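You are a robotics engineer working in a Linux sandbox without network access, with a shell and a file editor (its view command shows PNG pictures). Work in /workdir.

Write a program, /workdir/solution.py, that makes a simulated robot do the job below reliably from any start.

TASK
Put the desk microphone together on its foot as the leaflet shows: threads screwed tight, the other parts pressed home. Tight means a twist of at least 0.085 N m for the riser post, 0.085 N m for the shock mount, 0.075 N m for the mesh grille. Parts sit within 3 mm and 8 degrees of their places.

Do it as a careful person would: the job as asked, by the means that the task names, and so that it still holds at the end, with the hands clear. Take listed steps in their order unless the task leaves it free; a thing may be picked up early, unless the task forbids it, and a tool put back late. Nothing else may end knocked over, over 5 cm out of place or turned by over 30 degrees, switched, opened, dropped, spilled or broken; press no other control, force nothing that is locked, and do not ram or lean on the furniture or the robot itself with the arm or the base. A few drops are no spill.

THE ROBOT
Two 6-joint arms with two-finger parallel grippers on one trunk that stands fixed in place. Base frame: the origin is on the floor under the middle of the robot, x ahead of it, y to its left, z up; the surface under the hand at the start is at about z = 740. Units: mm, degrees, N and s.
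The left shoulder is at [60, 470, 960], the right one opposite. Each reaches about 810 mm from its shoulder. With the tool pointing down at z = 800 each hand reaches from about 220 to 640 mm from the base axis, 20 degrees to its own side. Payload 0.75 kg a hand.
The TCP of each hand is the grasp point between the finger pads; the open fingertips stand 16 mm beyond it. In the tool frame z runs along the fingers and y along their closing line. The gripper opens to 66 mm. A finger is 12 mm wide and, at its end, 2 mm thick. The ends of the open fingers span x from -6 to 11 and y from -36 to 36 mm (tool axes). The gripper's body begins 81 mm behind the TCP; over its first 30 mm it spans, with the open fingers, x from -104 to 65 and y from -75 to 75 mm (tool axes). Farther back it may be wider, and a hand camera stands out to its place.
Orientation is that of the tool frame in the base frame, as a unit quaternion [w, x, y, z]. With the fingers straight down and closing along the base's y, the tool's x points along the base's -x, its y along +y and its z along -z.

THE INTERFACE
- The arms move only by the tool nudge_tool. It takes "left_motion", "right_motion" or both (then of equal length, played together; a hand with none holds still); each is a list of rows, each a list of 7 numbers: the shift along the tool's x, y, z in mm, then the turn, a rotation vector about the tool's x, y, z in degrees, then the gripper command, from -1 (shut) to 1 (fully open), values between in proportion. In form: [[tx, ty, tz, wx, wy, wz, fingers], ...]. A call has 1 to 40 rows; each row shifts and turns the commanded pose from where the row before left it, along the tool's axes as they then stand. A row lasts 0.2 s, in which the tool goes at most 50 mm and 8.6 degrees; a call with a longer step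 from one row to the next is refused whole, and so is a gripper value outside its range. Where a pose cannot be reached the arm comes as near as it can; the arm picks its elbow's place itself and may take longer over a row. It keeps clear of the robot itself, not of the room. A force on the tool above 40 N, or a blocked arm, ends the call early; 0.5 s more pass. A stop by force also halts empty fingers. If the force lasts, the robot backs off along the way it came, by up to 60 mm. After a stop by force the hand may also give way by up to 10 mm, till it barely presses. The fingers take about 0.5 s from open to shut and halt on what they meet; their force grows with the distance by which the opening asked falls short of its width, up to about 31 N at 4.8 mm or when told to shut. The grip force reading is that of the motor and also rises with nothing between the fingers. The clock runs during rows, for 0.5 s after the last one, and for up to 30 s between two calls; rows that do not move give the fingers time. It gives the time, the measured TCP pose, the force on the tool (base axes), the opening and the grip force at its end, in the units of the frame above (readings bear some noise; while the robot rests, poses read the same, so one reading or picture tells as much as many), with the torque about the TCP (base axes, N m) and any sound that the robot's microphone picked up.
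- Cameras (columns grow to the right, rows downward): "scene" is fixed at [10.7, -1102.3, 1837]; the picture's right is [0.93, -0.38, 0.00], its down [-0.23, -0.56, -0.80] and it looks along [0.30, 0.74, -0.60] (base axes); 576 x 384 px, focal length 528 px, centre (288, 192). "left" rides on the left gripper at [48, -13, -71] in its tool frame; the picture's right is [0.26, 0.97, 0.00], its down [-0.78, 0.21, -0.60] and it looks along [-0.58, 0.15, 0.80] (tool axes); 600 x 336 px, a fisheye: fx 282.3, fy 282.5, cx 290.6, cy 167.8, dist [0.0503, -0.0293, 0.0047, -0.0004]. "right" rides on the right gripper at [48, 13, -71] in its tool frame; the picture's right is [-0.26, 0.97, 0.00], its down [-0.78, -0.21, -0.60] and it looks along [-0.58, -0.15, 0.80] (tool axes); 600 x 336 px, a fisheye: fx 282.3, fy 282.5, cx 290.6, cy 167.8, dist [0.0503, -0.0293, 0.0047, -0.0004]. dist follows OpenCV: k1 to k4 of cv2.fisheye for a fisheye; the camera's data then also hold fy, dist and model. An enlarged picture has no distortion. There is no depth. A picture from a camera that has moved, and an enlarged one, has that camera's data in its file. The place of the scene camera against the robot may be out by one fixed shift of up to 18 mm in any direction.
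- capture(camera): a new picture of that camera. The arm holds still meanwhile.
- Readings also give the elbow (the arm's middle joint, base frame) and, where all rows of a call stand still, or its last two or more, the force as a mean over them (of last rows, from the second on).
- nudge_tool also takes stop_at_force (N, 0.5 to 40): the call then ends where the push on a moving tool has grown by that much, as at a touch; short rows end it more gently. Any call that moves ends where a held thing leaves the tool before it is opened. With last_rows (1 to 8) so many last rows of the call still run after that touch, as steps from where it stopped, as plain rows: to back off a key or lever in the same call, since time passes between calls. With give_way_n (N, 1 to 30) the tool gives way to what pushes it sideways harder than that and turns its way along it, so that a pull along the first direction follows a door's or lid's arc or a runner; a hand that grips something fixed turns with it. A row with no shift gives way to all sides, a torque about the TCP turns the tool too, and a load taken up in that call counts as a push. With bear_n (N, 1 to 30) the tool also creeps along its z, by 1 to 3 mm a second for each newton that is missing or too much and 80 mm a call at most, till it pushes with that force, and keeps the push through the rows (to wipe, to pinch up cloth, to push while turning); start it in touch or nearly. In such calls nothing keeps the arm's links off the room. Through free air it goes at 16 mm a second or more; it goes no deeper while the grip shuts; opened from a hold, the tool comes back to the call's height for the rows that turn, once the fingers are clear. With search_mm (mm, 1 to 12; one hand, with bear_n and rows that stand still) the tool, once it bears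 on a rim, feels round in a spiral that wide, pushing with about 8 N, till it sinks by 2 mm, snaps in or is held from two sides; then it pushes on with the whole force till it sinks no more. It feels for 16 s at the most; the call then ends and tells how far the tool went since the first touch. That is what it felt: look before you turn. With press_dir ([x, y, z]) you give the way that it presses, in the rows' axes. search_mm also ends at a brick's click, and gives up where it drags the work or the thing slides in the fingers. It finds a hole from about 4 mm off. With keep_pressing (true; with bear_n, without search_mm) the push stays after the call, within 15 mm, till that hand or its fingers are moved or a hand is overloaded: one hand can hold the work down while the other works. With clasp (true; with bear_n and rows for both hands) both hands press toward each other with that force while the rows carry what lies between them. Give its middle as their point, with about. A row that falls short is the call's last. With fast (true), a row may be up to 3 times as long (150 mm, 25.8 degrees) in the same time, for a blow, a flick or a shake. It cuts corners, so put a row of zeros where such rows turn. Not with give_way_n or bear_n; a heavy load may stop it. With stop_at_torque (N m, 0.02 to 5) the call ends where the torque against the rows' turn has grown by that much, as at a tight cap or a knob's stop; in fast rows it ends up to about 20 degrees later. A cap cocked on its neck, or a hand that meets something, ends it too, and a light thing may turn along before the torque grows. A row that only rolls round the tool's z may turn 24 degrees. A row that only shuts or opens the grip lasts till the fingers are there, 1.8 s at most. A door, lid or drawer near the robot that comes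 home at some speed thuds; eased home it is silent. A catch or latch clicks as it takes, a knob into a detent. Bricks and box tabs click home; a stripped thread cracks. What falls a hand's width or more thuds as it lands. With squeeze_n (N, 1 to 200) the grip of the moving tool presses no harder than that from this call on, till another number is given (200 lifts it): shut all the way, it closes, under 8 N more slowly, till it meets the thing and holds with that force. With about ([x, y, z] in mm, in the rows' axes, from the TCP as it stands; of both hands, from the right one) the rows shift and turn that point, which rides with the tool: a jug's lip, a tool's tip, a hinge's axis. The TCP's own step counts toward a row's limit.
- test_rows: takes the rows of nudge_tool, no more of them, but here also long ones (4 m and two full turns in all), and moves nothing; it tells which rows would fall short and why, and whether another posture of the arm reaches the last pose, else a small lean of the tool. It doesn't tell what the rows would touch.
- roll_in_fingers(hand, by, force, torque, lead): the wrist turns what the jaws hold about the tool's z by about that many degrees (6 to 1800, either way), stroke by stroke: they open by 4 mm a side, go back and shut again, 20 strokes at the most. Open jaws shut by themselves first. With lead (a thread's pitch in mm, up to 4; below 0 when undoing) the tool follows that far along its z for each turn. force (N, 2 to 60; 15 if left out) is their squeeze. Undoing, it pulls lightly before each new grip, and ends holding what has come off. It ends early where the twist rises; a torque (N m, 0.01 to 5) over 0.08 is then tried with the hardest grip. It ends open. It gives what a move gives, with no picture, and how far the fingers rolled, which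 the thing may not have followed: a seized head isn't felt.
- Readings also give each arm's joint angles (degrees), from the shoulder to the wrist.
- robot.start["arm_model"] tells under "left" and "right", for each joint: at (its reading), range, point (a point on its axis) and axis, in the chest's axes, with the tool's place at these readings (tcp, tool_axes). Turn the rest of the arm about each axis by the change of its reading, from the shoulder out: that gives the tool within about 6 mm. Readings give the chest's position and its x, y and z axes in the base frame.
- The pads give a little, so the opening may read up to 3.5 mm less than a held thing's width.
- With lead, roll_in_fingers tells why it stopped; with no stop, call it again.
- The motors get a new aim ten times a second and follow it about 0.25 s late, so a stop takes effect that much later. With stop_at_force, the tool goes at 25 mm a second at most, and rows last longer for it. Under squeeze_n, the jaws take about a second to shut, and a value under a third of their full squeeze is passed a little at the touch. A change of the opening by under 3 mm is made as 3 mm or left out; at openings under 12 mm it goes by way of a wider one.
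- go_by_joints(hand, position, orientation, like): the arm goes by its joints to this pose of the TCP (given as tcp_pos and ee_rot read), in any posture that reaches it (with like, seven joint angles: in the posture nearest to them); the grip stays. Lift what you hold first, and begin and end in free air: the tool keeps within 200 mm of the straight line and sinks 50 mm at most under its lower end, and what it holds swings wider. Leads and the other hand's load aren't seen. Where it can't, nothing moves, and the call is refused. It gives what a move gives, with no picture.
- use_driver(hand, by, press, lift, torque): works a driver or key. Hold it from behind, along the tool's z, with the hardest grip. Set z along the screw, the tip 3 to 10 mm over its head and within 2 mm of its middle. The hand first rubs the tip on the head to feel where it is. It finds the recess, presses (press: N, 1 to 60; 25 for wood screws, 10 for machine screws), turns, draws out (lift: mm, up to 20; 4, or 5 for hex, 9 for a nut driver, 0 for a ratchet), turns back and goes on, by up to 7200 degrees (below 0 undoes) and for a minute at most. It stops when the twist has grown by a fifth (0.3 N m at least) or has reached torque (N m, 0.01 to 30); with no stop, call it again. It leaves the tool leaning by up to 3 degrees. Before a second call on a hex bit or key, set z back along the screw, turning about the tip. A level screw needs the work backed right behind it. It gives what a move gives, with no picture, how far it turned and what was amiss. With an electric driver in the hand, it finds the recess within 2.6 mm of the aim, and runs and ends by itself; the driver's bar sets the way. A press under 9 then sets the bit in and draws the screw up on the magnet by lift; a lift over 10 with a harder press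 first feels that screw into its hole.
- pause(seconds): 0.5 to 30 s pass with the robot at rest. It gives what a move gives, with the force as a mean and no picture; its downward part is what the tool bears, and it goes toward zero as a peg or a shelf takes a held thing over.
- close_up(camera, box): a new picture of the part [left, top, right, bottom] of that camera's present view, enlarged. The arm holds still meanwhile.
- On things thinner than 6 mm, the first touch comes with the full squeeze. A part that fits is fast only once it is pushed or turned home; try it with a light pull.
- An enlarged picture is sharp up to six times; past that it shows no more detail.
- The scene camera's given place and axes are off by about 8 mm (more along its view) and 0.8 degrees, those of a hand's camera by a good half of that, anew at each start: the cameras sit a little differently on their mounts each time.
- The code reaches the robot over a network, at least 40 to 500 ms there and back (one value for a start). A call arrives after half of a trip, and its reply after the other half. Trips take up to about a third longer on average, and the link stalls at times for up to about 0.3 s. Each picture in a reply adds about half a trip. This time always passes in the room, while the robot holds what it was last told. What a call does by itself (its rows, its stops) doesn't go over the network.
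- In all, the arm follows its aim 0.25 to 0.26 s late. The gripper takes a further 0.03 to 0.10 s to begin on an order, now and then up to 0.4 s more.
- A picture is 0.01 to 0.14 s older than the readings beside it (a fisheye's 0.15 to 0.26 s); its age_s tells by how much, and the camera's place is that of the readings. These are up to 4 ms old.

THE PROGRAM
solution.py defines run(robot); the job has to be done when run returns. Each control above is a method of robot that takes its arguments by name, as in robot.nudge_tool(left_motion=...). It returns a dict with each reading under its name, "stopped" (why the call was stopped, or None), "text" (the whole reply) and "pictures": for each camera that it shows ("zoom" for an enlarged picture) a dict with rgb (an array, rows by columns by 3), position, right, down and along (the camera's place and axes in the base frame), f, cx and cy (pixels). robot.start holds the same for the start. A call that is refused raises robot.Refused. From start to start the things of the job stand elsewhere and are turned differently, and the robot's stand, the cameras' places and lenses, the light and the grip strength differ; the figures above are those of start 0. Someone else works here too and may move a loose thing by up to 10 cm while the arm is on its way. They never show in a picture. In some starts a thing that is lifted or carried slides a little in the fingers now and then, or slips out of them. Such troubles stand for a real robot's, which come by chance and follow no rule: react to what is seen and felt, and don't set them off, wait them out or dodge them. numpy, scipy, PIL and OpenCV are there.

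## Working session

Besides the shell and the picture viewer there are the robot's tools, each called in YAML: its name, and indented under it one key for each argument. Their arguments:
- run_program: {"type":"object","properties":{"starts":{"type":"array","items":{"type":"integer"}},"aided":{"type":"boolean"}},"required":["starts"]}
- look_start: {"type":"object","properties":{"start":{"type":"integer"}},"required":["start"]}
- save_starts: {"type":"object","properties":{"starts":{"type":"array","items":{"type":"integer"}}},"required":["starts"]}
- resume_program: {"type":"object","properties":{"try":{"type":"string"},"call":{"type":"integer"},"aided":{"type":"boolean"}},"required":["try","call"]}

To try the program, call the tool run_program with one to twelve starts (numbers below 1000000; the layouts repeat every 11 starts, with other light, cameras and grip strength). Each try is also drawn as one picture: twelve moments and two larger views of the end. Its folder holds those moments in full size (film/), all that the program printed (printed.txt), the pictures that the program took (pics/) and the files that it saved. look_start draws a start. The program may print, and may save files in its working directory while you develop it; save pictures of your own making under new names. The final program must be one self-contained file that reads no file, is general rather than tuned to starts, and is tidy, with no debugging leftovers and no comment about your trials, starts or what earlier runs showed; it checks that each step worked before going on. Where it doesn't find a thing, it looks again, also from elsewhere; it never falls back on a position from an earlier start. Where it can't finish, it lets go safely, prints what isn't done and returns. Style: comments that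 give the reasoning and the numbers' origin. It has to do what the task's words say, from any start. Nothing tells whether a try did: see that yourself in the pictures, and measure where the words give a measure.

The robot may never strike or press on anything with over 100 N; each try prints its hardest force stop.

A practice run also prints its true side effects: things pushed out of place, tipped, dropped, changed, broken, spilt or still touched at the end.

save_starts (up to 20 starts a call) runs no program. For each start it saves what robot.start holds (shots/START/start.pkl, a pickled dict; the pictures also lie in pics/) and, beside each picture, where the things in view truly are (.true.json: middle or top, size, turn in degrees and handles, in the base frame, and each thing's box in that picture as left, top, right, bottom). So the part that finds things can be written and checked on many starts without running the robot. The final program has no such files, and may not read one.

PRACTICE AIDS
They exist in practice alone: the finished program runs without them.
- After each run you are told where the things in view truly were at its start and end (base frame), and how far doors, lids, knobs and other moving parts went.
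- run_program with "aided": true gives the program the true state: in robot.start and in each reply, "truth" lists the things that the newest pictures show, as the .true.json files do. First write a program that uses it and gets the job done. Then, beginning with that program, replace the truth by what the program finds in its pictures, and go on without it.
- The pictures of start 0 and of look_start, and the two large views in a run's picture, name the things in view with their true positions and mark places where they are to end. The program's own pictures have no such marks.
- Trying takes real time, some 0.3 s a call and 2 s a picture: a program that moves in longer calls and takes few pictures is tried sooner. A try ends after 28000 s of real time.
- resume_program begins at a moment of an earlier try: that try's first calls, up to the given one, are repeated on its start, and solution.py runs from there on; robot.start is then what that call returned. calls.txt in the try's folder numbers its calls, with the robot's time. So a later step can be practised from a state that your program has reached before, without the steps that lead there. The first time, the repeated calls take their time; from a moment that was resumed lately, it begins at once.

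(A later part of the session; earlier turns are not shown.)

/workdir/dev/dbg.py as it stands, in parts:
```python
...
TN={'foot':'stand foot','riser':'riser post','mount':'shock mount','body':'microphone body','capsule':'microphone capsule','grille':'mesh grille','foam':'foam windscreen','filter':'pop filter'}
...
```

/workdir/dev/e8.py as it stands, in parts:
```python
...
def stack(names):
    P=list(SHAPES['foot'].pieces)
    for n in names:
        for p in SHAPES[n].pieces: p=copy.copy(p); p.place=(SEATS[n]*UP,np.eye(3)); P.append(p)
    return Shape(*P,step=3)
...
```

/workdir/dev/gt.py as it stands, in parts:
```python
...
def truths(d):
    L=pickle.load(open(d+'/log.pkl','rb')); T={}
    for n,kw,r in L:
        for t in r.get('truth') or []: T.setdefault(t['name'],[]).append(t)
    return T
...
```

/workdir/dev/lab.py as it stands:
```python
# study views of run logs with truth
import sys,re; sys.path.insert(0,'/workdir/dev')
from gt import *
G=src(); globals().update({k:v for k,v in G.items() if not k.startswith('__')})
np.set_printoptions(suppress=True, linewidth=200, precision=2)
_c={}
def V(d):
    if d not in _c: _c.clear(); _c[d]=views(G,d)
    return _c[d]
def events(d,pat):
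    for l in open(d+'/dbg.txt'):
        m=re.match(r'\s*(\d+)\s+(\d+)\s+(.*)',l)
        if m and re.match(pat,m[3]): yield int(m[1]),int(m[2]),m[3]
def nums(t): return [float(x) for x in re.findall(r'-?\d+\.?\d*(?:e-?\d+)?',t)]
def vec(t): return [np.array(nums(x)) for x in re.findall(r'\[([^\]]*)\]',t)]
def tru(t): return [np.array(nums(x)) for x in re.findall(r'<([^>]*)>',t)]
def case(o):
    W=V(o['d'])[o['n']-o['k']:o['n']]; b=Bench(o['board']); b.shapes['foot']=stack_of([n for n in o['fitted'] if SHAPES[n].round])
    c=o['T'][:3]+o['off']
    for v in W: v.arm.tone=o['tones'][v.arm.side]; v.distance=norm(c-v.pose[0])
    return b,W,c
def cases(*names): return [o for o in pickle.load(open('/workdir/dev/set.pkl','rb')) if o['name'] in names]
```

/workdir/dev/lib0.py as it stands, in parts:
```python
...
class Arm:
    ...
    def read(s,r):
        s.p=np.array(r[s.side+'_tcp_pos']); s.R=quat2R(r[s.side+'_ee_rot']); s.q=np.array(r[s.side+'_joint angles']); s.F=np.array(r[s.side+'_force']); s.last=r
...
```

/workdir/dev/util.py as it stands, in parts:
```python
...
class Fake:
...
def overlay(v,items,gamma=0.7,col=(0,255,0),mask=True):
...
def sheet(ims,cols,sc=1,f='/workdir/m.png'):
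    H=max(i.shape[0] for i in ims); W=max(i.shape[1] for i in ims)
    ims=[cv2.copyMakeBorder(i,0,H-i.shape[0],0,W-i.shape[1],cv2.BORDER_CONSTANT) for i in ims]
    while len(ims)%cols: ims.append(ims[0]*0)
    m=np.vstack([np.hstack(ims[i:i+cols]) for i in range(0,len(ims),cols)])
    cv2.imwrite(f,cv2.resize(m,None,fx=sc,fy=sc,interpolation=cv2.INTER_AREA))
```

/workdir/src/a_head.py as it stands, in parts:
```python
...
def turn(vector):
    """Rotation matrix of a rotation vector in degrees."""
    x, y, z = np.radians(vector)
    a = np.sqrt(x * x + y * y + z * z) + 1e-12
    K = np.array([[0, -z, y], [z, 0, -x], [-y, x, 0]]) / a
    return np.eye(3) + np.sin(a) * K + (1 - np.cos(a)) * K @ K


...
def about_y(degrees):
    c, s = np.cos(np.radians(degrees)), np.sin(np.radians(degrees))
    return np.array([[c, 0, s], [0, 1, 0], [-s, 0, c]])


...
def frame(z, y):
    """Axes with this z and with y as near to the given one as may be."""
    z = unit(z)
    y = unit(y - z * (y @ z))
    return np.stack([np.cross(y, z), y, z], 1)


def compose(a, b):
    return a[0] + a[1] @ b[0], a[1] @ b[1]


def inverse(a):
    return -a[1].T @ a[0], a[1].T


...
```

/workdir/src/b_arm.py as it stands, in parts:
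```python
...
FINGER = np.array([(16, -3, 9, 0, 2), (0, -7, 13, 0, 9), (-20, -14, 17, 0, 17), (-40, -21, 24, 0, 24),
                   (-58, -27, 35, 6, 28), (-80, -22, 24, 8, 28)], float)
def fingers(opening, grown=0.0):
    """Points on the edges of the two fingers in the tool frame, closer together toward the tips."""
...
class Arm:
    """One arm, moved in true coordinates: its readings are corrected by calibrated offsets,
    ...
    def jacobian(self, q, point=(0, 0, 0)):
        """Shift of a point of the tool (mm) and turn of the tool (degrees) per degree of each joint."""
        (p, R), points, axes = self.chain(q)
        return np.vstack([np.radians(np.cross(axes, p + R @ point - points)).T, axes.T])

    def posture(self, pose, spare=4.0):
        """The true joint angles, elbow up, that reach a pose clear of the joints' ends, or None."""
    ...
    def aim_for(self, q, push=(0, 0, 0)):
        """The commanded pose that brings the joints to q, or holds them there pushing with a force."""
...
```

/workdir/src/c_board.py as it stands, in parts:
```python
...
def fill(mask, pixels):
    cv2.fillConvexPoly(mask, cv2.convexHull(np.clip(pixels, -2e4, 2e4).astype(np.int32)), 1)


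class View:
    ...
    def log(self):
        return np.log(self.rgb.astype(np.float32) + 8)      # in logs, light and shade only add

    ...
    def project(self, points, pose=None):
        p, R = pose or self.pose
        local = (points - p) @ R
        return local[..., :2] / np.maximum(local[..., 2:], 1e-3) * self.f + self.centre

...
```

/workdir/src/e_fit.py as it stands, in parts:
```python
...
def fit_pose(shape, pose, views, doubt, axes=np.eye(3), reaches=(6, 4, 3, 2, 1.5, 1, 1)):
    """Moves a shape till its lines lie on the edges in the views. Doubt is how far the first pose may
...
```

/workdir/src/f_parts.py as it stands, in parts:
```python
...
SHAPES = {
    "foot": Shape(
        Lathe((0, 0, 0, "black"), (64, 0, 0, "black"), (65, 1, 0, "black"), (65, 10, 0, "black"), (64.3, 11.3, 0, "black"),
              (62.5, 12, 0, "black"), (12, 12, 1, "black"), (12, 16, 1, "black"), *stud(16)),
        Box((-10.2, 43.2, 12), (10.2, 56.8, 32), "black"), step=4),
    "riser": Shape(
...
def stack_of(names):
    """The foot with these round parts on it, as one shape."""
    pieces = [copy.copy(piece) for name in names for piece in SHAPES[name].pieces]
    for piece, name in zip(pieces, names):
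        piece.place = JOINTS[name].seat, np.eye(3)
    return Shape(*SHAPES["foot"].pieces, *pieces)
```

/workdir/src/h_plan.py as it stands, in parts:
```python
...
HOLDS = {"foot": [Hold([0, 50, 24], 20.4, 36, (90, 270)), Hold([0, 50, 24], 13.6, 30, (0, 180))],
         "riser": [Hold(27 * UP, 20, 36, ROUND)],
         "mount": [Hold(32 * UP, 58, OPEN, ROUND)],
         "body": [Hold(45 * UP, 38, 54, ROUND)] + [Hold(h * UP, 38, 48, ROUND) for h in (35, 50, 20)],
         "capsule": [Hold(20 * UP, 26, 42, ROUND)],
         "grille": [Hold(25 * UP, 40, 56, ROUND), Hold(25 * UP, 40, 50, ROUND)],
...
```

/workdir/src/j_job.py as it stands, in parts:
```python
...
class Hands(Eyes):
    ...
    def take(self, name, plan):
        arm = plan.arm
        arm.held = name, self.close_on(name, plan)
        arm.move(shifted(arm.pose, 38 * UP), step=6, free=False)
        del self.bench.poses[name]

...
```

```bash
cd /workdir; python3 - <<'E'
exec(open('/workdir/dev/lab.py').read())
ims=[]
for d,f in [('runs/023_start20','hover_riser'),('runs/023_start21','hover_riser'),('runs/023_start21','hover_mount'),('runs/023_start21','hover_grille')]:
    fn=sorted(glob.glob(d+'/state_*'+f+'.pkl'))[0]; A,J,i,k,hold,board,poses,T,start,kw=pickle.load(open(fn,'rb'))
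    c,n,t=next(events(d,'STATE '+f)); W=V(d); st=stack_of(J['fitted']); a=A[i]
    v=W[n-3]; tool=compose(v.pose,inverse(a['mount']))
    ims.append(overlay(v,[(SHAPES[a['held'][0]],compose(tool,a['held'][1]))]))
    for v in W[n-2:n]: ims.append(overlay(v,[(st,poses['foot'])]))
sheet(ims,6,0.45)
E
```

```text
(no output)
```

View /workdir/m.png

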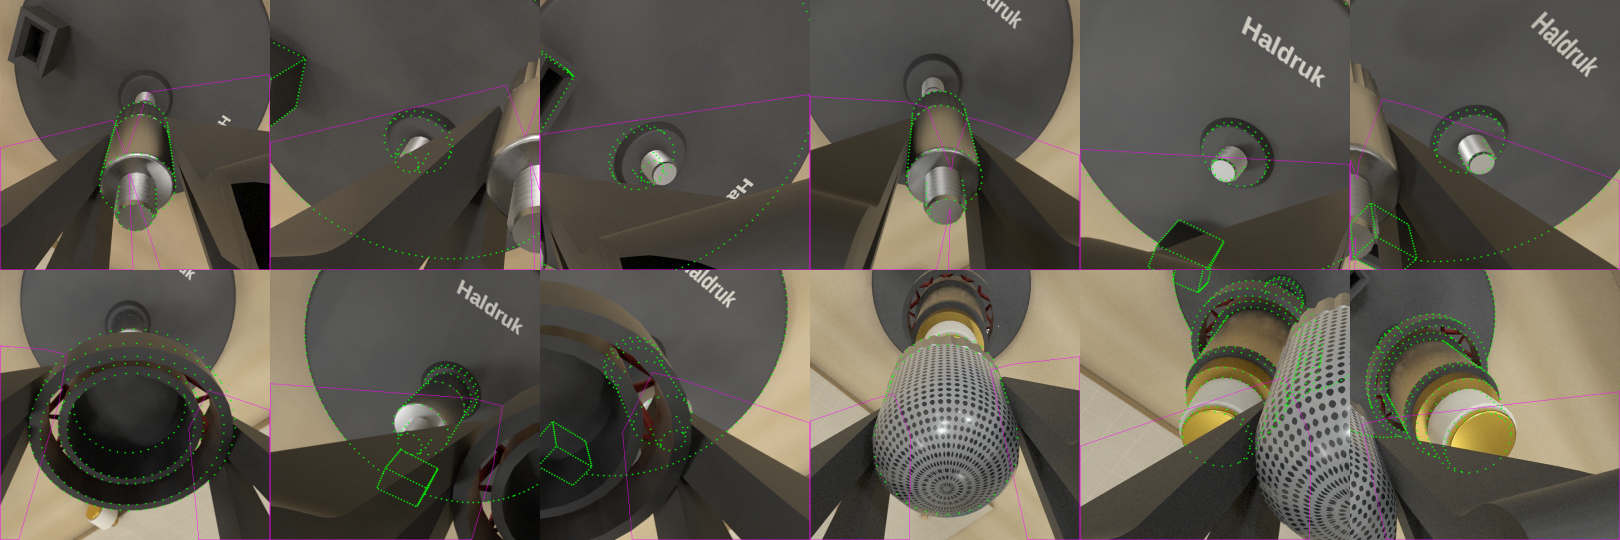

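```bash
cd /workdir; cat dev/t6.py; cat > dev/t8.py <<'E'
exec(open('/workdir/dev/lab.py').read())
rows=[]
for d in sys.argv[1:]:
    r=Fake(d)
    for side in ('left','right'):
        a=Arm.__new__(Arm); r2=pickle.load(open('shots/0/start.pkl','rb')); r.start={**r.L[0][2],'pictures':r.L[0][2]['pictures']}; a=Arm(r,side); aim=None
        for i,(n,kw,rep) in enumerate(r.L):
            if n=='go_by_joints' and kw['hand']==side:
                w,x,y,z=kw['orientation']; aim=(np.array(kw['position']),Rotation.from_quat([x,y,z,w]).as_matrix())
            elif n=='nudge_tool' and side+'_motion' in kw and aim is not None:
                for row in kw[side+'_motion']: aim=(aim[0]+aim[1]@row[:3],aim[1]@turn(row[3:6]))
                if rep['stopped'] or 'bear_n' in kw or 'out of reach' in rep['text']: aim=None; continue
            else: continue
            a.take(rep); qa=a.posture(aim,spare=-30)
            if qa is None: continue
            J=a.jacobian(a.q); F=np.array(rep[side+'_force']); T=np.array(rep[side+'_ft_torque'])
            tau=-(np.degrees(J[:3]).T@F/1000+J[3:].T@T)
            a.lean=np.zeros(6); a.trim=np.zeros(6); g=a.posture(a.aim_for(a.q),spare=-30)
            if g is not None: rows.append((qa-a.q,g-a.q,tau))
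D,Gv,Tau=map(np.array,zip(*rows)); print(len(D))
for j in range(6):
    A=np.c_[Tau[:,j],Gv[:,j]]; w=np.ones(len(D))
    for _ in range(10):
        x=np.linalg.lstsq(A*w[:,None],D[:,j]*w,rcond=None)[0]; e=D[:,j]-A@x; w=1/np.sqrt(1+(e/0.1)**2)
    print(j,'give %.3f grav %.2f'%tuple(x),'res %.3f'%np.median(abs(e)),'tau pct',np.percentile(Tau[:,j],[0.5,10,50,90,99.5]))
E
python3 dev/t8.py runs/023_start21 runs/023_start11; python3 dev/t6.py runs/023_start21 right 555 562
```

```text
import sys; sys.path.insert(0,'/workdir/dev')
from gt import *
G=src(); globals().update({k:v for k,v in G.items() if not k.startswith('__')})
d,side,i0,i1=sys.argv[1],sys.argv[2],int(sys.argv[3]),int(sys.argv[4])
r=Fake(d); a=Arm(r,side); aim=None
for i,(n,kw,rep) in enumerate(r.L[:i1+1]):
    if n=='go_by_joints' and kw['hand']==side:
        w,x,y,z=kw['orientation']; aim=(np.array(kw['position']),Rotation.from_quat([x,y,z,w]).as_matrix())
    elif n=='nudge_tool' and side+'_motion' in kw and aim is not None:
        for row in kw[side+'_motion']: aim=(aim[0]+aim[1]@row[:3],aim[1]@turn(row[3:6]))
    else: continue
    if i>=i0:
        a.take(rep); print(i,n[:5],'aim-q',a.posture(aim,0)-a.q,'dp',aim[0]-a.pose[0],'F',rep[side+'_force'],rep.get(side+'_mean force'),rep[side+'_finger_force'],rep.get('heard'))
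1052
0 give 0.089 grav 0.00 res 0.106 tau pct [-2.35 -0.7  -0.02  0.76  2.63]
1 give 0.217 grav 0.77 res 0.745 tau pct [-2.93 -1.73  0.01  1.84  9.3 ]
2 give 0.134 grav 0.77 res 0.217 tau pct [-4.46 -3.26  0.18  3.16  6.18]
3 give 0.159 grav 0.99 res 0.090 tau pct [-0.65 -0.28  0.01  0.28  0.8 ]
4 give -0.006 grav 0.77 res 0.181 tau pct [-3.73 -2.37  0.01  2.01  3.71]
5 give 2.646 grav 1.67 res 0.147 tau pct [-0.16 -0.05 -0.    0.04  0.18]
555 nudge aim-q [-0.19 -0.87  0.64 -0.04 -0.66  0.11] dp [ 1.85 -0.67  4.96] F [1.2, 2.8, 4.0] None 33.0 None
556 nudge aim-q [-0.16 -3.29  0.72 -0.17 -0.7   0.07] dp [ 2.51  0.33 27.32] F [7.9, 15.7, 0.8] None 32.7 None
557 nudge aim-q [-0.11 -0.71  0.65 -0.21 -0.94 -0.31] dp [2.09 0.18 3.41] F [2.5, 6.9, 12.3] None 33.2 None
558 nudge aim-q [-0.13  0.    0.12 -0.17 -0.23 -0.36] dp [ 1.71 -0.66 -0.49] F [3.0, 7.2, 15.5] [3.02, 7.87, 15.32] 33.2 None
559 nudge aim-q [-0.17  0.37  0.34 -0.1  -0.33 -0.33] dp [ 1.3  -1.65 -5.13] F [2.1, 4.5, 17.5] [1.51, 4.2, 16.25] 32.9 None
560 nudge aim-q [-0.14  0.87  0.77 -0.13 -0.58 -0.27] dp [  0.42  -3.02 -11.93] F [-6.6, -11.3, 14.6] [-4.11, -4.99, 16.61] 33.4 None
561 nudge aim-q [-0.15  1.44  0.84 -0.11 -0.44 -0.37] dp [ -0.25  -4.44 -17.59] F [-4.4, -5.2, 18.1] [-2.15, -2.81, 20.72] 33.0 None
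562 go_by aim-q [-0.01 -1.54 -0.41 -0.06 -0.08  0.  ] dp [ 1.73  2.85 16.72] F [-0.6, 0.9, 0.1] None 33.5 None
```

```bash
cd /workdir; grep -A14 "begin_foam" runs/023_start11/dbg.txt | cut -c1-190 | head -32; python3 - <<'E'
exec(open('/workdir/dev/lab.py').read())
d='runs/023_start11'; W=V(d); ims=[]
for v in W[152:166:1]:
    m=np.zeros_like(v.hidden); a=v.arm
    for f in fingers(a.width,grown=1.5):
        f=f.reshape(6,15,3)
        for k in range(14):
            q=f[:,k:k+2].reshape(-1,3); q=q[((q-a.mount[0])@a.mount[1])[:,2]>6]
            if len(q): fill(m,v.project(q,a.mount))
    im=overlay(v,[]); c,_=cv2.findContours(m,cv2.RETR_LIST,cv2.CHAIN_APPROX_SIMPLE); cv2.drawContours(im,c,-1,(0,255,0),2); ims.append(im)
sheet([ims[i] for i in (1,2,3,6,7,8,9,10)],4,0.6)
L=pickle.load(open(d+'/log.pkl','rb'))
for i in range(755,804):
    n,kw,r=L[i]
    if 'squeeze_n' in kw: print(i,kw['squeeze_n'],r['right_gripper_width'],r['right_finger_force'],r['left_gripper_width'],[t for t in r['truth'] if 'foam' in t['name']])
E
```

```text
 750 152 STATE begin_foam 750
 754 154 study foam 2 0.99 0.55 [ 476.01 -174.95  748.24] [0. 0. 1.] 93 <473 -178 778 y179 t0>
 754 154 take foam right [35.48 44.75 74.74 -0.02 60.68  2.18] 0.0 [ 0.  0. 32.]
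 756 155   confirm foam 0.54 [-0.16 -0.01  0.31] [0. 0. 1.]
 760 155   at [-1.32  1.18 -1.05] [2.4 0.7 3.4]
 761 155   width 35.5
 761 155 TROUBLE the fingers shut to 35.5 mm on the foam
 769 157 study foot 2 1.13 0.65 [303.21   0.44 740.1 ] [-0.  0.  1.] -77 <300 -1 756 y13 t0>
 769 157 STATE begin_foam 769
 774 159 study foam 2 0.99 0.55 [ 477.01 -176.17  748.11] [0. 0. 1.] 77 <474 -179 778 y179 t0>
 774 159 take foam right [35.13 44.68 74.9   0.04 60.53 27.69] 0.0 [ 0.  0. 32.]
 776 160   confirm foam 0.56 [-0.08  0.13  0.55] [0. 0. 1.]
 780 160   at [-1.71  0.64 -2.58] [2.2 2.2 3. ]
 781 160   width 43.0
 784 161   in hand foam [0.17, 0.13, 0.14, 0.14, 0.15, 0.07] [4.59 0.11 5.68] [ 0.01 -0.   -1.  ] was [4.42 0.   4.73] [-0.01 -0.   -1.  ] 31.4
 784 161 TROUBLE the foam doesn't lie in the fingers as it should
 788 162   in hand foam [0.1, 0.03, 0.06, 0.06, 0.04, 0.04] [ 4.75 -0.01  5.38] [ 0.02 -0.   -1.  ] was [4.42 0.   4.73] [-0.01 -0.   -1.  ] 30.6
 788 162 TROUBLE the foam doesn't lie in the fingers as it should
 792 163   in hand foam [0.1, 0.03, 0.06, 0.06, 0.04, 0.04] [ 4.69 -0.02  5.43] [ 0.02  0.   -1.  ] was [4.42 0.   4.73] [-0.01 -0.   -1.  ] 30.6
 792 163 TROUBLE the foam doesn't lie in the fingers as it should
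 796 164   in hand foam [0.09, 0.05, 0.1, 0.06, 0.04, 0.04] [-1.76  0.1   5.  ] [-0.03  0.   -1.  ] was [4.42 0.   4.73] [-0.01 -0.   -1.  ] 30.6
 796 164 TROUBLE the foam doesn't lie in the fingers as it should
 800 165   in hand foam [0.08, 0.04, 0.09, 0.06, 0.04, 0.04] [-2.06  0.08  4.74] [-0.04  0.   -1.  ] was [4.42 0.   4.73] [-0.01 -0.   -1.  ] 30.4
761 12 35.5 7.3 42.6 [{'name': 'foam windscreen', 'centre': [473.0, -180.0, 778.0], 'size': [54.0, 54.0, 60.0], 'yaw': 179.0, 'tilt': 1, 'foot_top_z': [748.0, 808.0]}]
763 200 65.8 0.0 42.6 [{'name': 'foam windscreen', 'centre': [474.0, -179.0, 778.0], 'size': [54.0, 54.0, 60.0], 'yaw': 179.0, 'tilt': 0, 'foot_top_z': [748.0, 808.0]}]
781 12 43.0 5.4 42.6 [{'name': 'foam windscreen', 'centre': [474.0, -180.0, 778.0], 'size': [54.0, 54.0, 60.0], 'yaw': 178.0, 'tilt': 0, 'foot_top_z': [748.0, 808.0]}]
```

View /workdir/m.png

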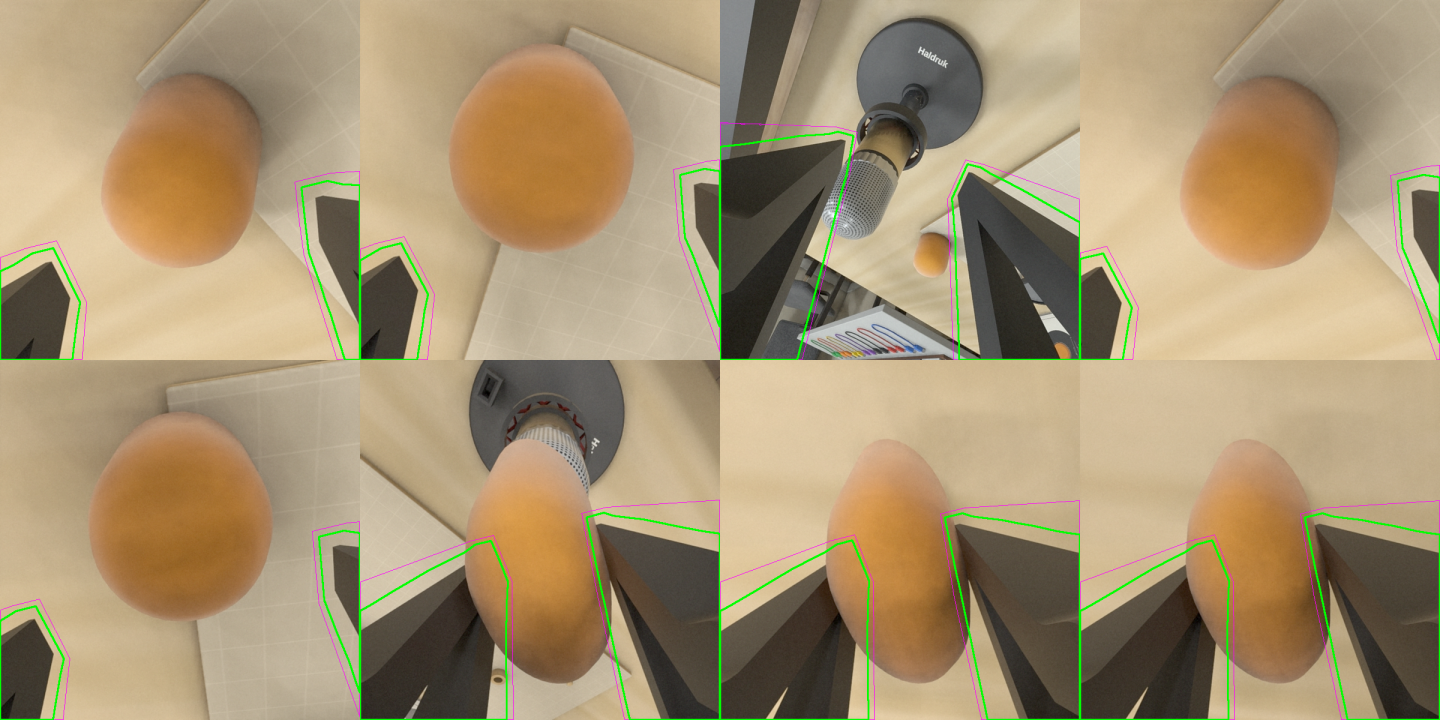

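```bash
cd /workdir; python3 - <<'E'
exec(open('/workdir/dev/lab.py').read())
ims=[]
for d,I in (('runs/023_start11',(154,160,20)),('runs/023_start20',(46,47,48)),('runs/023_start21',(71,72,73,132,131,14))):
  W=V(d)
  for i in I:
    v=W[i]; a=v.arm; im=overlay(v,[],mask=False)
    z = np.array([16,8,0,-10,-20,-30,-40,-50,-58.0])
    low, high, inner, outer = (np.interp(-z, -FINGER[:, 0], column) for column in FINGER[:, 1:].T)
    for x,y,col in ((high,inner,(0,255,0)),(high,outer,(0,0,255)),(3+(high-3)*0.4,outer,(255,0,0)),(low,inner,(0,255,255)),(high,0*inner,(255,255,255))):
      for s in (1,-1):
        for u in v.project(np.stack([x,s*(a.width/2+y),z],1),a.mount):
            if abs(u).max()<3000: cv2.circle(im,u.astype(int),4,col,-1)
    ims.append(im)
sheet(ims,4,0.62)
E
```

```text
(no output)
```

View /workdir/m.png

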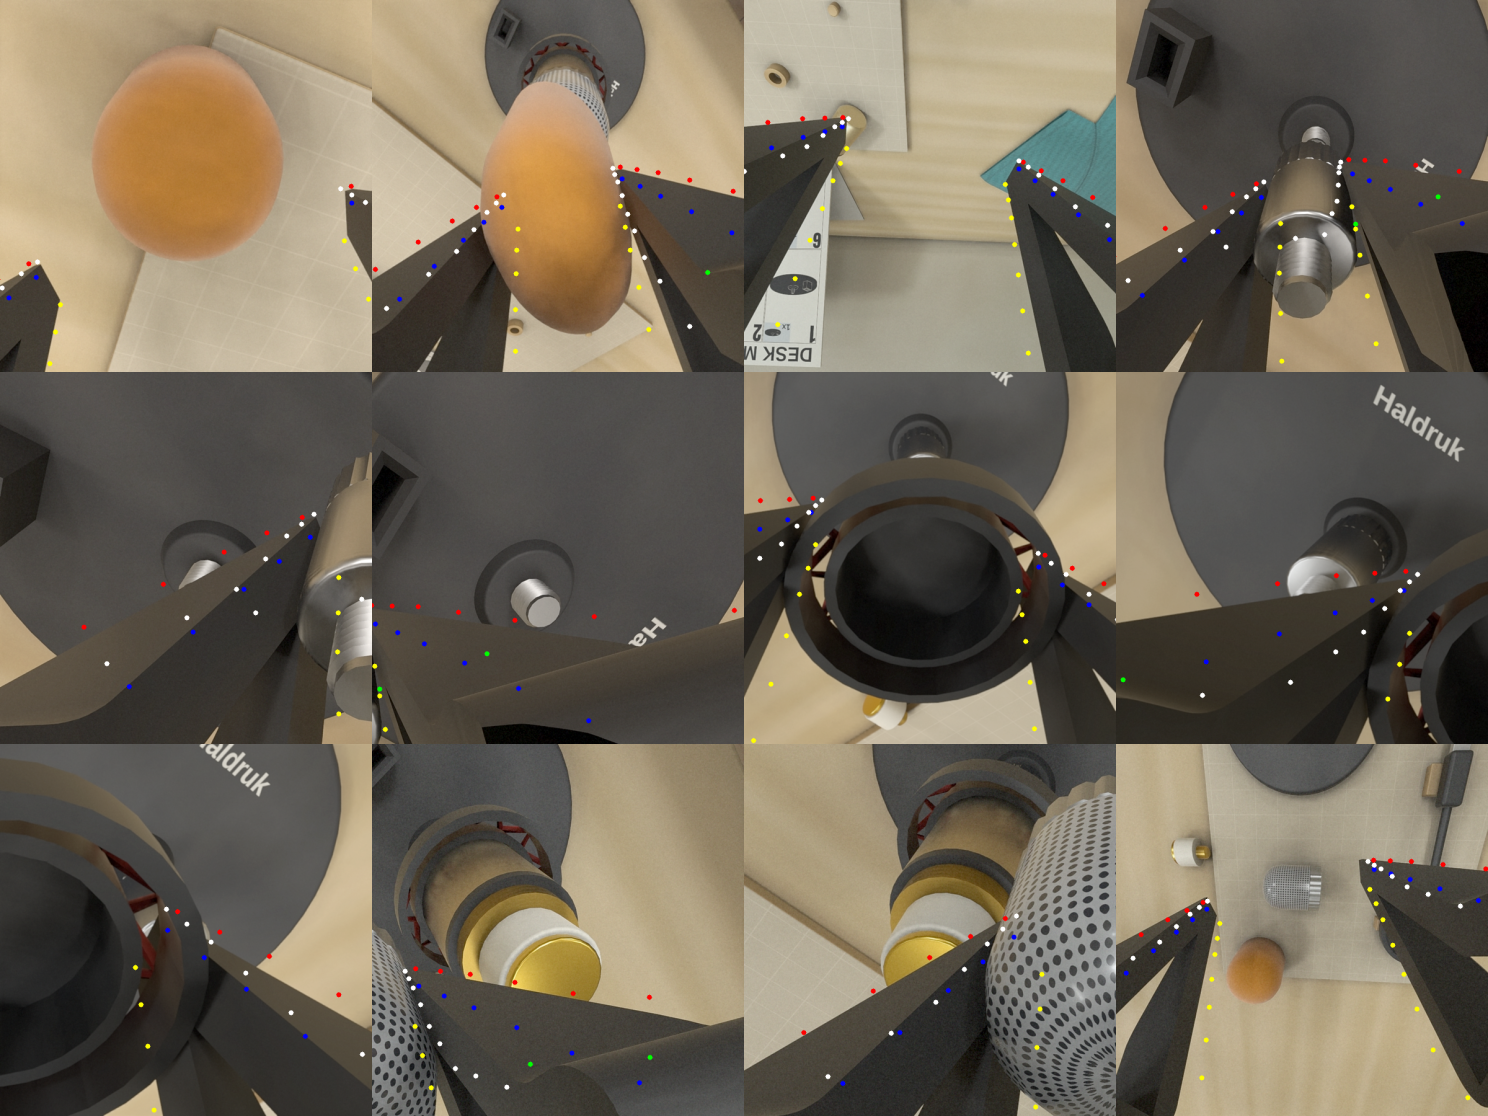

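```bash
cd /workdir; python3 - <<'E'
exec(open('/workdir/dev/lab.py').read())
for s in (11,21):
    T=truths(f'runs/023_start{s}')
    for n in TN:
        t=T[TN[n]]; k=[x for x in t if abs(x['centre'][0]-305)<12][-1:] or t[-1:]
        print(s,n,t[0]['size'],k[0]['centre'],k[0]['size'],k[0]['foot_top_z'],k[0]['tilt'])
E
grep -h "^ *[0-9]* *[0-9]* check" runs/023_start*/dbg.txt | cut -c1-130; python3 -c "
import json;print(json.load(open('/workdir/start0/pics/000_scene.json')).keys())"; ls start0 start0/pics
```

```text
11 foot [130.0, 130.0, 32.0] [300.0, -1.0, 756.0] [130.0, 130.0, 32.0] [740.0, 772.0] 0
11 riser [20.0, 20.0, 52.0] [300.0, -1.0, 784.0] [20.0, 20.0, 52.0] [758.0, 810.0] 0
11 mount [58.0, 58.0, 38.0] [300.0, -1.0, 817.0] [58.0, 58.0, 38.0] [798.0, 836.0] 0
11 body [38.0, 38.0, 70.0] [300.0, -1.0, 849.0] [38.0, 38.0, 70.0] [814.0, 884.0] 0
11 capsule [26.0, 26.0, 31.0] [300.0, -2.0, 891.0] [26.0, 26.0, 31.0] [875.0, 907.0] 1
11 grille [40.0, 40.0, 52.0] [300.0, -1.0, 903.0] [40.0, 40.0, 52.0] [877.0, 929.0] 0
11 foam [54.0, 54.0, 60.0] [299.0, -1.0, 1026.0] [54.0, 54.0, 60.0] [996.0, 1056.0] 0
11 filter [76.0, 14.0, 196.0] [643.0, -48.0, 765.0] [76.0, 14.0, 196.0] [758.0, 772.0] 90
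21 foot [130.0, 130.0, 32.0] [310.0, 3.0, 756.0] [130.0, 130.0, 32.0] [740.0, 772.0] 0
21 riser [20.0, 20.0, 52.0] [310.0, 4.0, 784.0] [20.0, 20.0, 52.0] [758.0, 810.0] 0
21 mount [58.0, 58.0, 38.0] [310.0, 4.0, 817.0] [58.0, 58.0, 38.0] [798.0, 836.0] 0
21 body [38.0, 38.0, 70.0] [310.0, 4.0, 849.0] [38.0, 38.0, 70.0] [814.0, 885.0] 0
21 capsule [26.0, 26.0, 31.0] [310.0, 4.0, 893.0] [26.0, 26.0, 31.0] [877.0, 909.0] 2
21 grille [40.0, 40.0, 52.0] [310.0, 4.0, 903.0] [40.0, 40.0, 52.0] [877.0, 929.0] 0
21 foam [54.0, 54.0, 60.0] [486.0, -253.0, 778.0] [54.0, 54.0, 60.0] [748.0, 808.0] 0
21 filter [76.0, 14.0, 196.0] [645.0, -147.0, 765.0] [76.0, 14.0, 196.0] [757.0, 772.0] 90
 206  50 check riser 0.62 [-0.07  0.37  0.4 ] 0.2 foot [302.92   3.45 739.87] <301 1 784 y-36 t0> <301 1 756 y12 t0>
 289  63 check mount 0.78 [-0.17  0.07  0.09] 0.1 foot [303.37   2.4  740.32] <301 1 817 y106 t0> <301 1 756 y11 t0>
 381  79 check body 0.72 [-0.06  0.11 -0.78] 0.1 foot [303.9    1.93 739.66] <301 1 849 y11 t0> <301 1 756 y11 t0>
 413  87 check capsule 0.67 [ 0.27 -0.48  3.89] 5.9 foot [304.     1.79 739.64] <302 -1 895 y-128 t8> <301 0 756 y11 t0>
 451  95 check capsule 0.73 [-0.13 -0.08 -0.33] 3.4 foot [308.17   9.81 739.79] <307 7 891 y-125 t4> <306 7 756 y12 t0>
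 750 152 check grille 0.65 [-0.19 -0.14 -0.03] 0.2 foot [301.92   1.28 739.7 ] <300 -1 903 y153 t0> <300 -1 756 y13 t0>
 322  76 check riser 0.3 [-2.23 -2.02 -0.16] 1.3 foot [303.4    0.51 738.36] <304 -1 784 y66 t0> <304 -1 756 y16 t0>
 355  82 check riser 0.45 [1.   1.06 0.44] 2.5 foot [299.08  -1.99 739.73] <304 -1 784 y66 t0> <304 -1 756 y16 t0>
 453  95 check mount 0.68 [-0.71  2.    1.65] 0.3 foot [296.15  -1.21 738.94] <301 0 817 y-58 t0> <301 0 756 y0 t0>
 286  68 check riser 0.6 [-0.09  0.4   0.43] 0.5 foot [309.02   3.71 739.12] <311 3 784 y6 t0> <311 3 756 y11 t0>
 395  85 check mount 0.54 [-1.91  0.85  0.59] 0.3 foot [306.35   4.84 739.27] <305 6 817 y-160 t0> <305 6 756 y-2 t0>
 513 106 check body 0.49 [ 1.5   0.49 -1.3 ] 1.8 foot [303.88   6.01 739.37] <306 6 849 y-159 t0> <306 6 756 y-2 t0>
 568 118 check capsule 0.78 [-0.2  -0.14  1.37] 2.4 foot [304.12   6.37 739.88] <305 6 893 y103 t3> <306 6 756 y-2 t0>
 694 140 check grille 0.7 [-0.08 -0.38  0.09] 0.4 foot [304.47   6.89 739.32] <305 6 903 y-67 t0> <305 6 756 y-2 t0>
dict_keys(['position', 'right', 'down', 'along', 'f', 'cx', 'cy', 'age_s'])
start0:
pics

start0/pics:
000_left.json
000_left.png
000_right.json
000_right.png
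000_scene.json
000_scene.png
```

```bash
cd /workdir; python3 - <<'E'
import json,glob,pickle
TN=['stand foot','riser post','shock mount','microphone body','microphone capsule','mesh grille','foam windscreen','pop filter']
for s in range(11):
    T={}
    for f in glob.glob(f'shots/{s}/**/*.true.json',recursive=True):
        j=json.load(open(f)); j=j if isinstance(j,list) else j.get('things',j)
        for t in j: T[t['name']]=t
    print(s,'; '.join('%s %s %s'%(n[:22],[int(x) for x in t.get('centre',t.get('top',[]))],[int(x) for x in t.get('size',[])]) for n,t in T.items() if n not in TN))
E
python3 - <<'E'
import cv2,glob,numpy as np
ims=[cv2.imread(glob.glob(f'/workdir/shots/{s}/**/*scene.png',recursive=True)[0]) for s in range(11)]
ims=[i[60:340,130:530] for i in ims]; ims.append(ims[0]*0)
cv2.imwrite('/workdir/m.png',np.vstack([np.hstack(ims[i:i+4]) for i in (0,4,8)]))
E
```

```text
0 beige project board [565, 70, 750] [500, 250, 21]
1 beige project board [565, 70, 750] [500, 250, 21]
2 beige project board [565, 70, 750] [500, 250, 21]
3 beige project board [515, 126, 750] [500, 250, 21]
4 beige project board [565, -30, 750] [500, 250, 21]
5 beige project board [565, 70, 750] [500, 250, 21]
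6 beige project board [574, -57, 750] [500, 250, 21]
7 beige project board [565, 70, 750] [500, 250, 21]
8 beige project board [515, 120, 750] [500, 250, 21]; microphone leaflet [783, 60, 873] [420, 193, 265]
9 beige project board [565, -30, 750] [500, 250, 21]
10 beige project board [569, -28, 750] [500, 250, 21]
```

View /workdir/m.png

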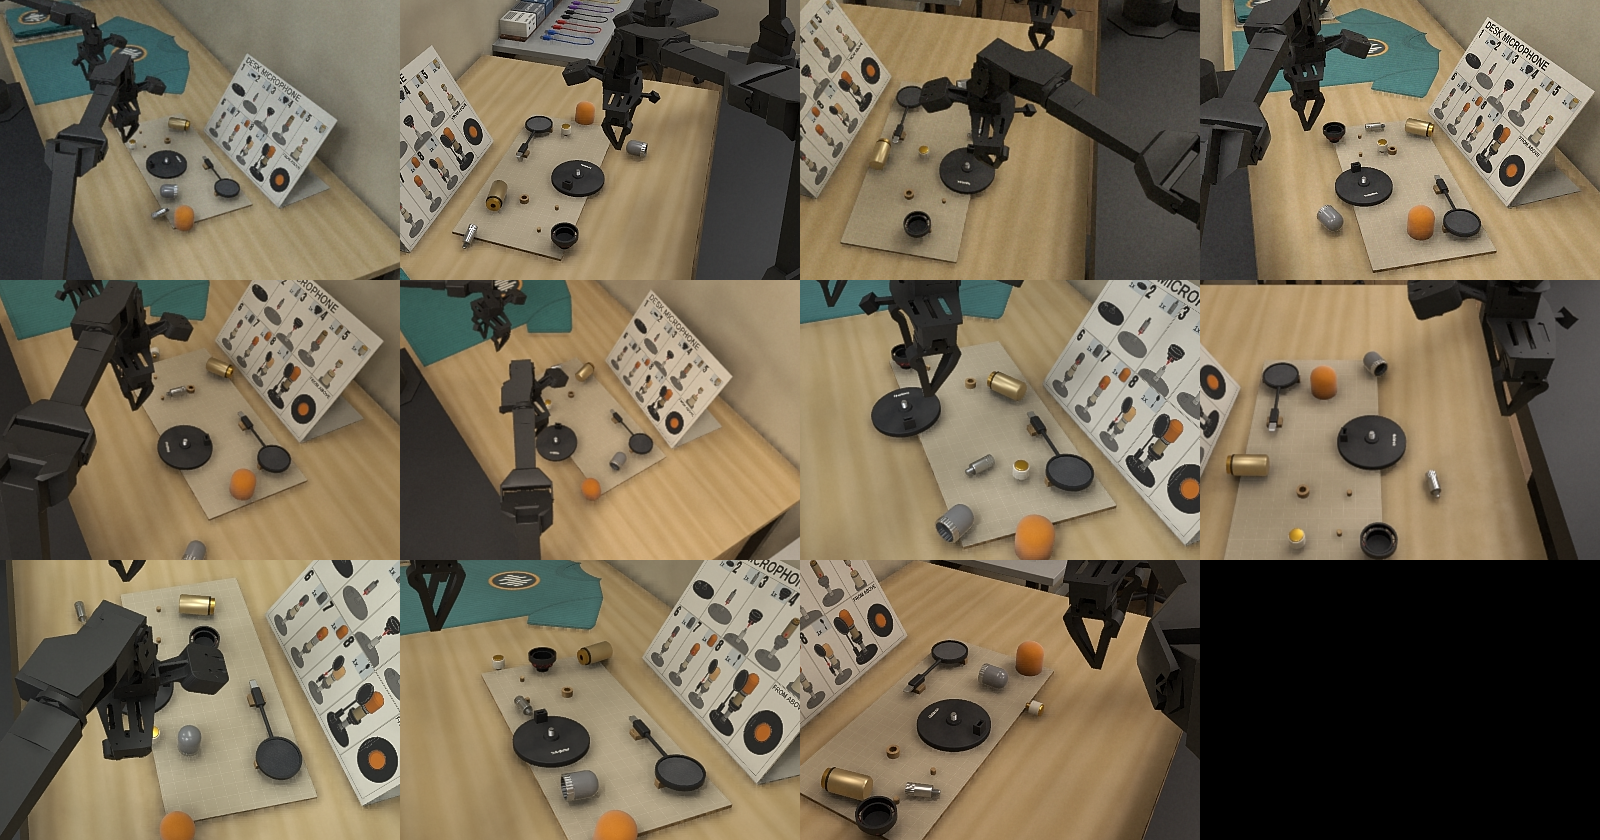

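```bash
cd /workdir; cat > dev/ts5.py <<'E'
exec(open('/workdir/dev/lab.py').read())
ims=[]
for d in sys.argv[2:]:
  for c,n,t in events(d,'in hand '+sys.argv[1]):
    name=t.split()[2]; v=V(d)[n-1]; raw=v.rgb; sh=SHAPES[name]; tool=compose(v.pose,inverse(v.arm.mount)); _,_,_,m,z=vec(t); R=frame(z,Y); pt=HOLDS[name][0].point
    for mm in (0,2.4):
        k=int(mm*v.f/85)//2*2+1; v.rgb=cv2.medianBlur(raw,k) if mm else raw; v.blur=None,None; F=[]
        for x,zz,sw in [(0,0,0),(5,0,0),(-5,0,0),(0,6,0),(0,-6,0),(0,0,12),(0,0,-12)]:
            ax=about_y(sw)@R; P,s=fit_pose(sh,compose(tool,(m+[x,0,zz]-ax@pt,ax)),[v],(3,.7,3,1.5,7,1.5),tool[1],(4,3,2,1.5,1,1)); H=compose(inverse(tool),P); F.append((s,H[0]+H[1]@pt-m,P,H))
        b=max(F,key=lambda f:f[0])
        print(d[-2:],n,mm,' '.join('%.2f(%.0f,%.0f)'%(f[0],f[1][0],f[1][2]) for f in F),b[3][1][:,2])
        ims.append(cv2.resize(overlay(v,[(sh,b[2])],mask=False),(300,300),interpolation=cv2.INTER_AREA))
sheet(ims,4+2*(len(ims)>8))
E
python3 dev/ts5.py grille runs/023_start11 runs/023_start21
```

```text
11 104 0 0.65(-0,-1) 0.32(2,3) 0.27(-4,1) 0.44(-1,6) 0.50(1,-3) 0.37(1,-0) 0.49(-2,1) [-0.78 -0.    0.63]
11 104 2.4 0.56(-0,-1) 0.26(3,4) 0.28(-2,-0) 0.34(-0,7) 0.43(1,-4) 0.28(1,-0) 0.43(-2,1) [-0.78  0.    0.63]
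11 108 0 0.37(-0,-0) 0.43(4,1) 0.40(-5,-1) 0.44(-0,5) 0.41(-1,-4) 0.36(-1,2) 0.39(-0,0) [-0.83  0.   -0.55]
11 108 2.4 0.12(1,-2) 0.25(5,1) 0.10(-3,-2) 0.15(1,4) 0.13(-1,-5) 0.07(-2,1) 0.13(3,-2) [-0.85 -0.   -0.52]
11 112 0 0.63(0,0) 0.28(2,1) 0.27(-5,-0) 0.50(-1,4) 0.48(1,-4) 0.35(-0,2) 0.50(-2,-0) [-0.64 -0.    0.77]
11 112 2.4 0.62(0,0) 0.24(2,1) 0.21(-4,0) 0.50(-1,4) 0.43(0,-4) 0.28(-0,2) 0.51(-2,1) [-0.63 -0.    0.77]
11 116 0 0.40(0,1) 0.44(4,0) 0.35(-5,-0) 0.45(0,4) 0.41(-0,-5) 0.32(-1,3) 0.48(-0,2) [-0.71  0.01 -0.7 ]
11 116 2.4 0.12(2,-2) 0.16(5,-1) 0.06(-4,-1) 0.12(1,4) 0.13(1,-5) 0.07(-0,1) 0.05(1,0) [-0.82  0.01 -0.57]
11 120 0 0.66(-0,-0) 0.29(2,2) 0.32(-3,-0) 0.51(-1,6) 0.44(0,-4) 0.35(-1,1) 0.37(-3,2) [-0.65  0.01  0.76]
11 120 2.4 0.63(-0,-0) 0.24(2,2) 0.26(-3,-0) 0.46(-1,5) 0.41(0,-4) 0.28(-1,2) 0.38(-3,1) [-0.65  0.    0.76]
11 138 0 0.47(-1,3) 0.42(3,2) 0.45(-6,2) 0.49(0,5) 0.44(-1,-2) 0.37(-1,2) 0.48(-0,2) [-0.79 -0.01 -0.61]
11 138 2.4 0.26(2,1) 0.26(2,1) 0.06(-3,0) 0.21(2,3) 0.10(-1,-4) 0.13(-1,2) 0.25(2,0) [-0.77 -0.02 -0.64]
11 142 0 0.53(-0,0) 0.36(4,0) 0.64(-5,2) 0.58(-1,7) 0.40(1,-5) 0.38(-1,0) 0.48(0,-0) [ 0.03 -0.   -1.  ]
11 142 2.4 0.46(1,-2) 0.20(4,-1) 0.31(-4,1) 0.21(-0,5) 0.41(2,-3) 0.28(-1,-1) 0.18(1,-2) [ 0.    0.01 -1.  ]
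21 127 0 0.35(-0,1) 0.66(4,3) 0.41(-5,-0) 0.37(0,8) 0.38(-3,-2) 0.34(-2,3) 0.31(0,0) [-0.83  0.   -0.56]
21 127 2.4 0.13(1,1) 0.38(4,3) 0.19(-4,-1) 0.38(4,4) 0.21(-3,-5) 0.14(-2,2) 0.43(4,0) [-0.76  0.   -0.64]
21 131 0 0.58(-0,1) 0.35(4,1) 0.47(-5,2) 0.56(-1,7) 0.47(0,-4) 0.37(-1,2) 0.54(0,-0) [-0.02  0.01 -1.  ]
21 131 2.4 0.51(0,-1) 0.19(3,-1) 0.29(-3,1) 0.13(1,6) 0.32(1,-5) 0.34(1,-2) 0.27(-0,-2) [-0.02  0.01 -1.  ]
```

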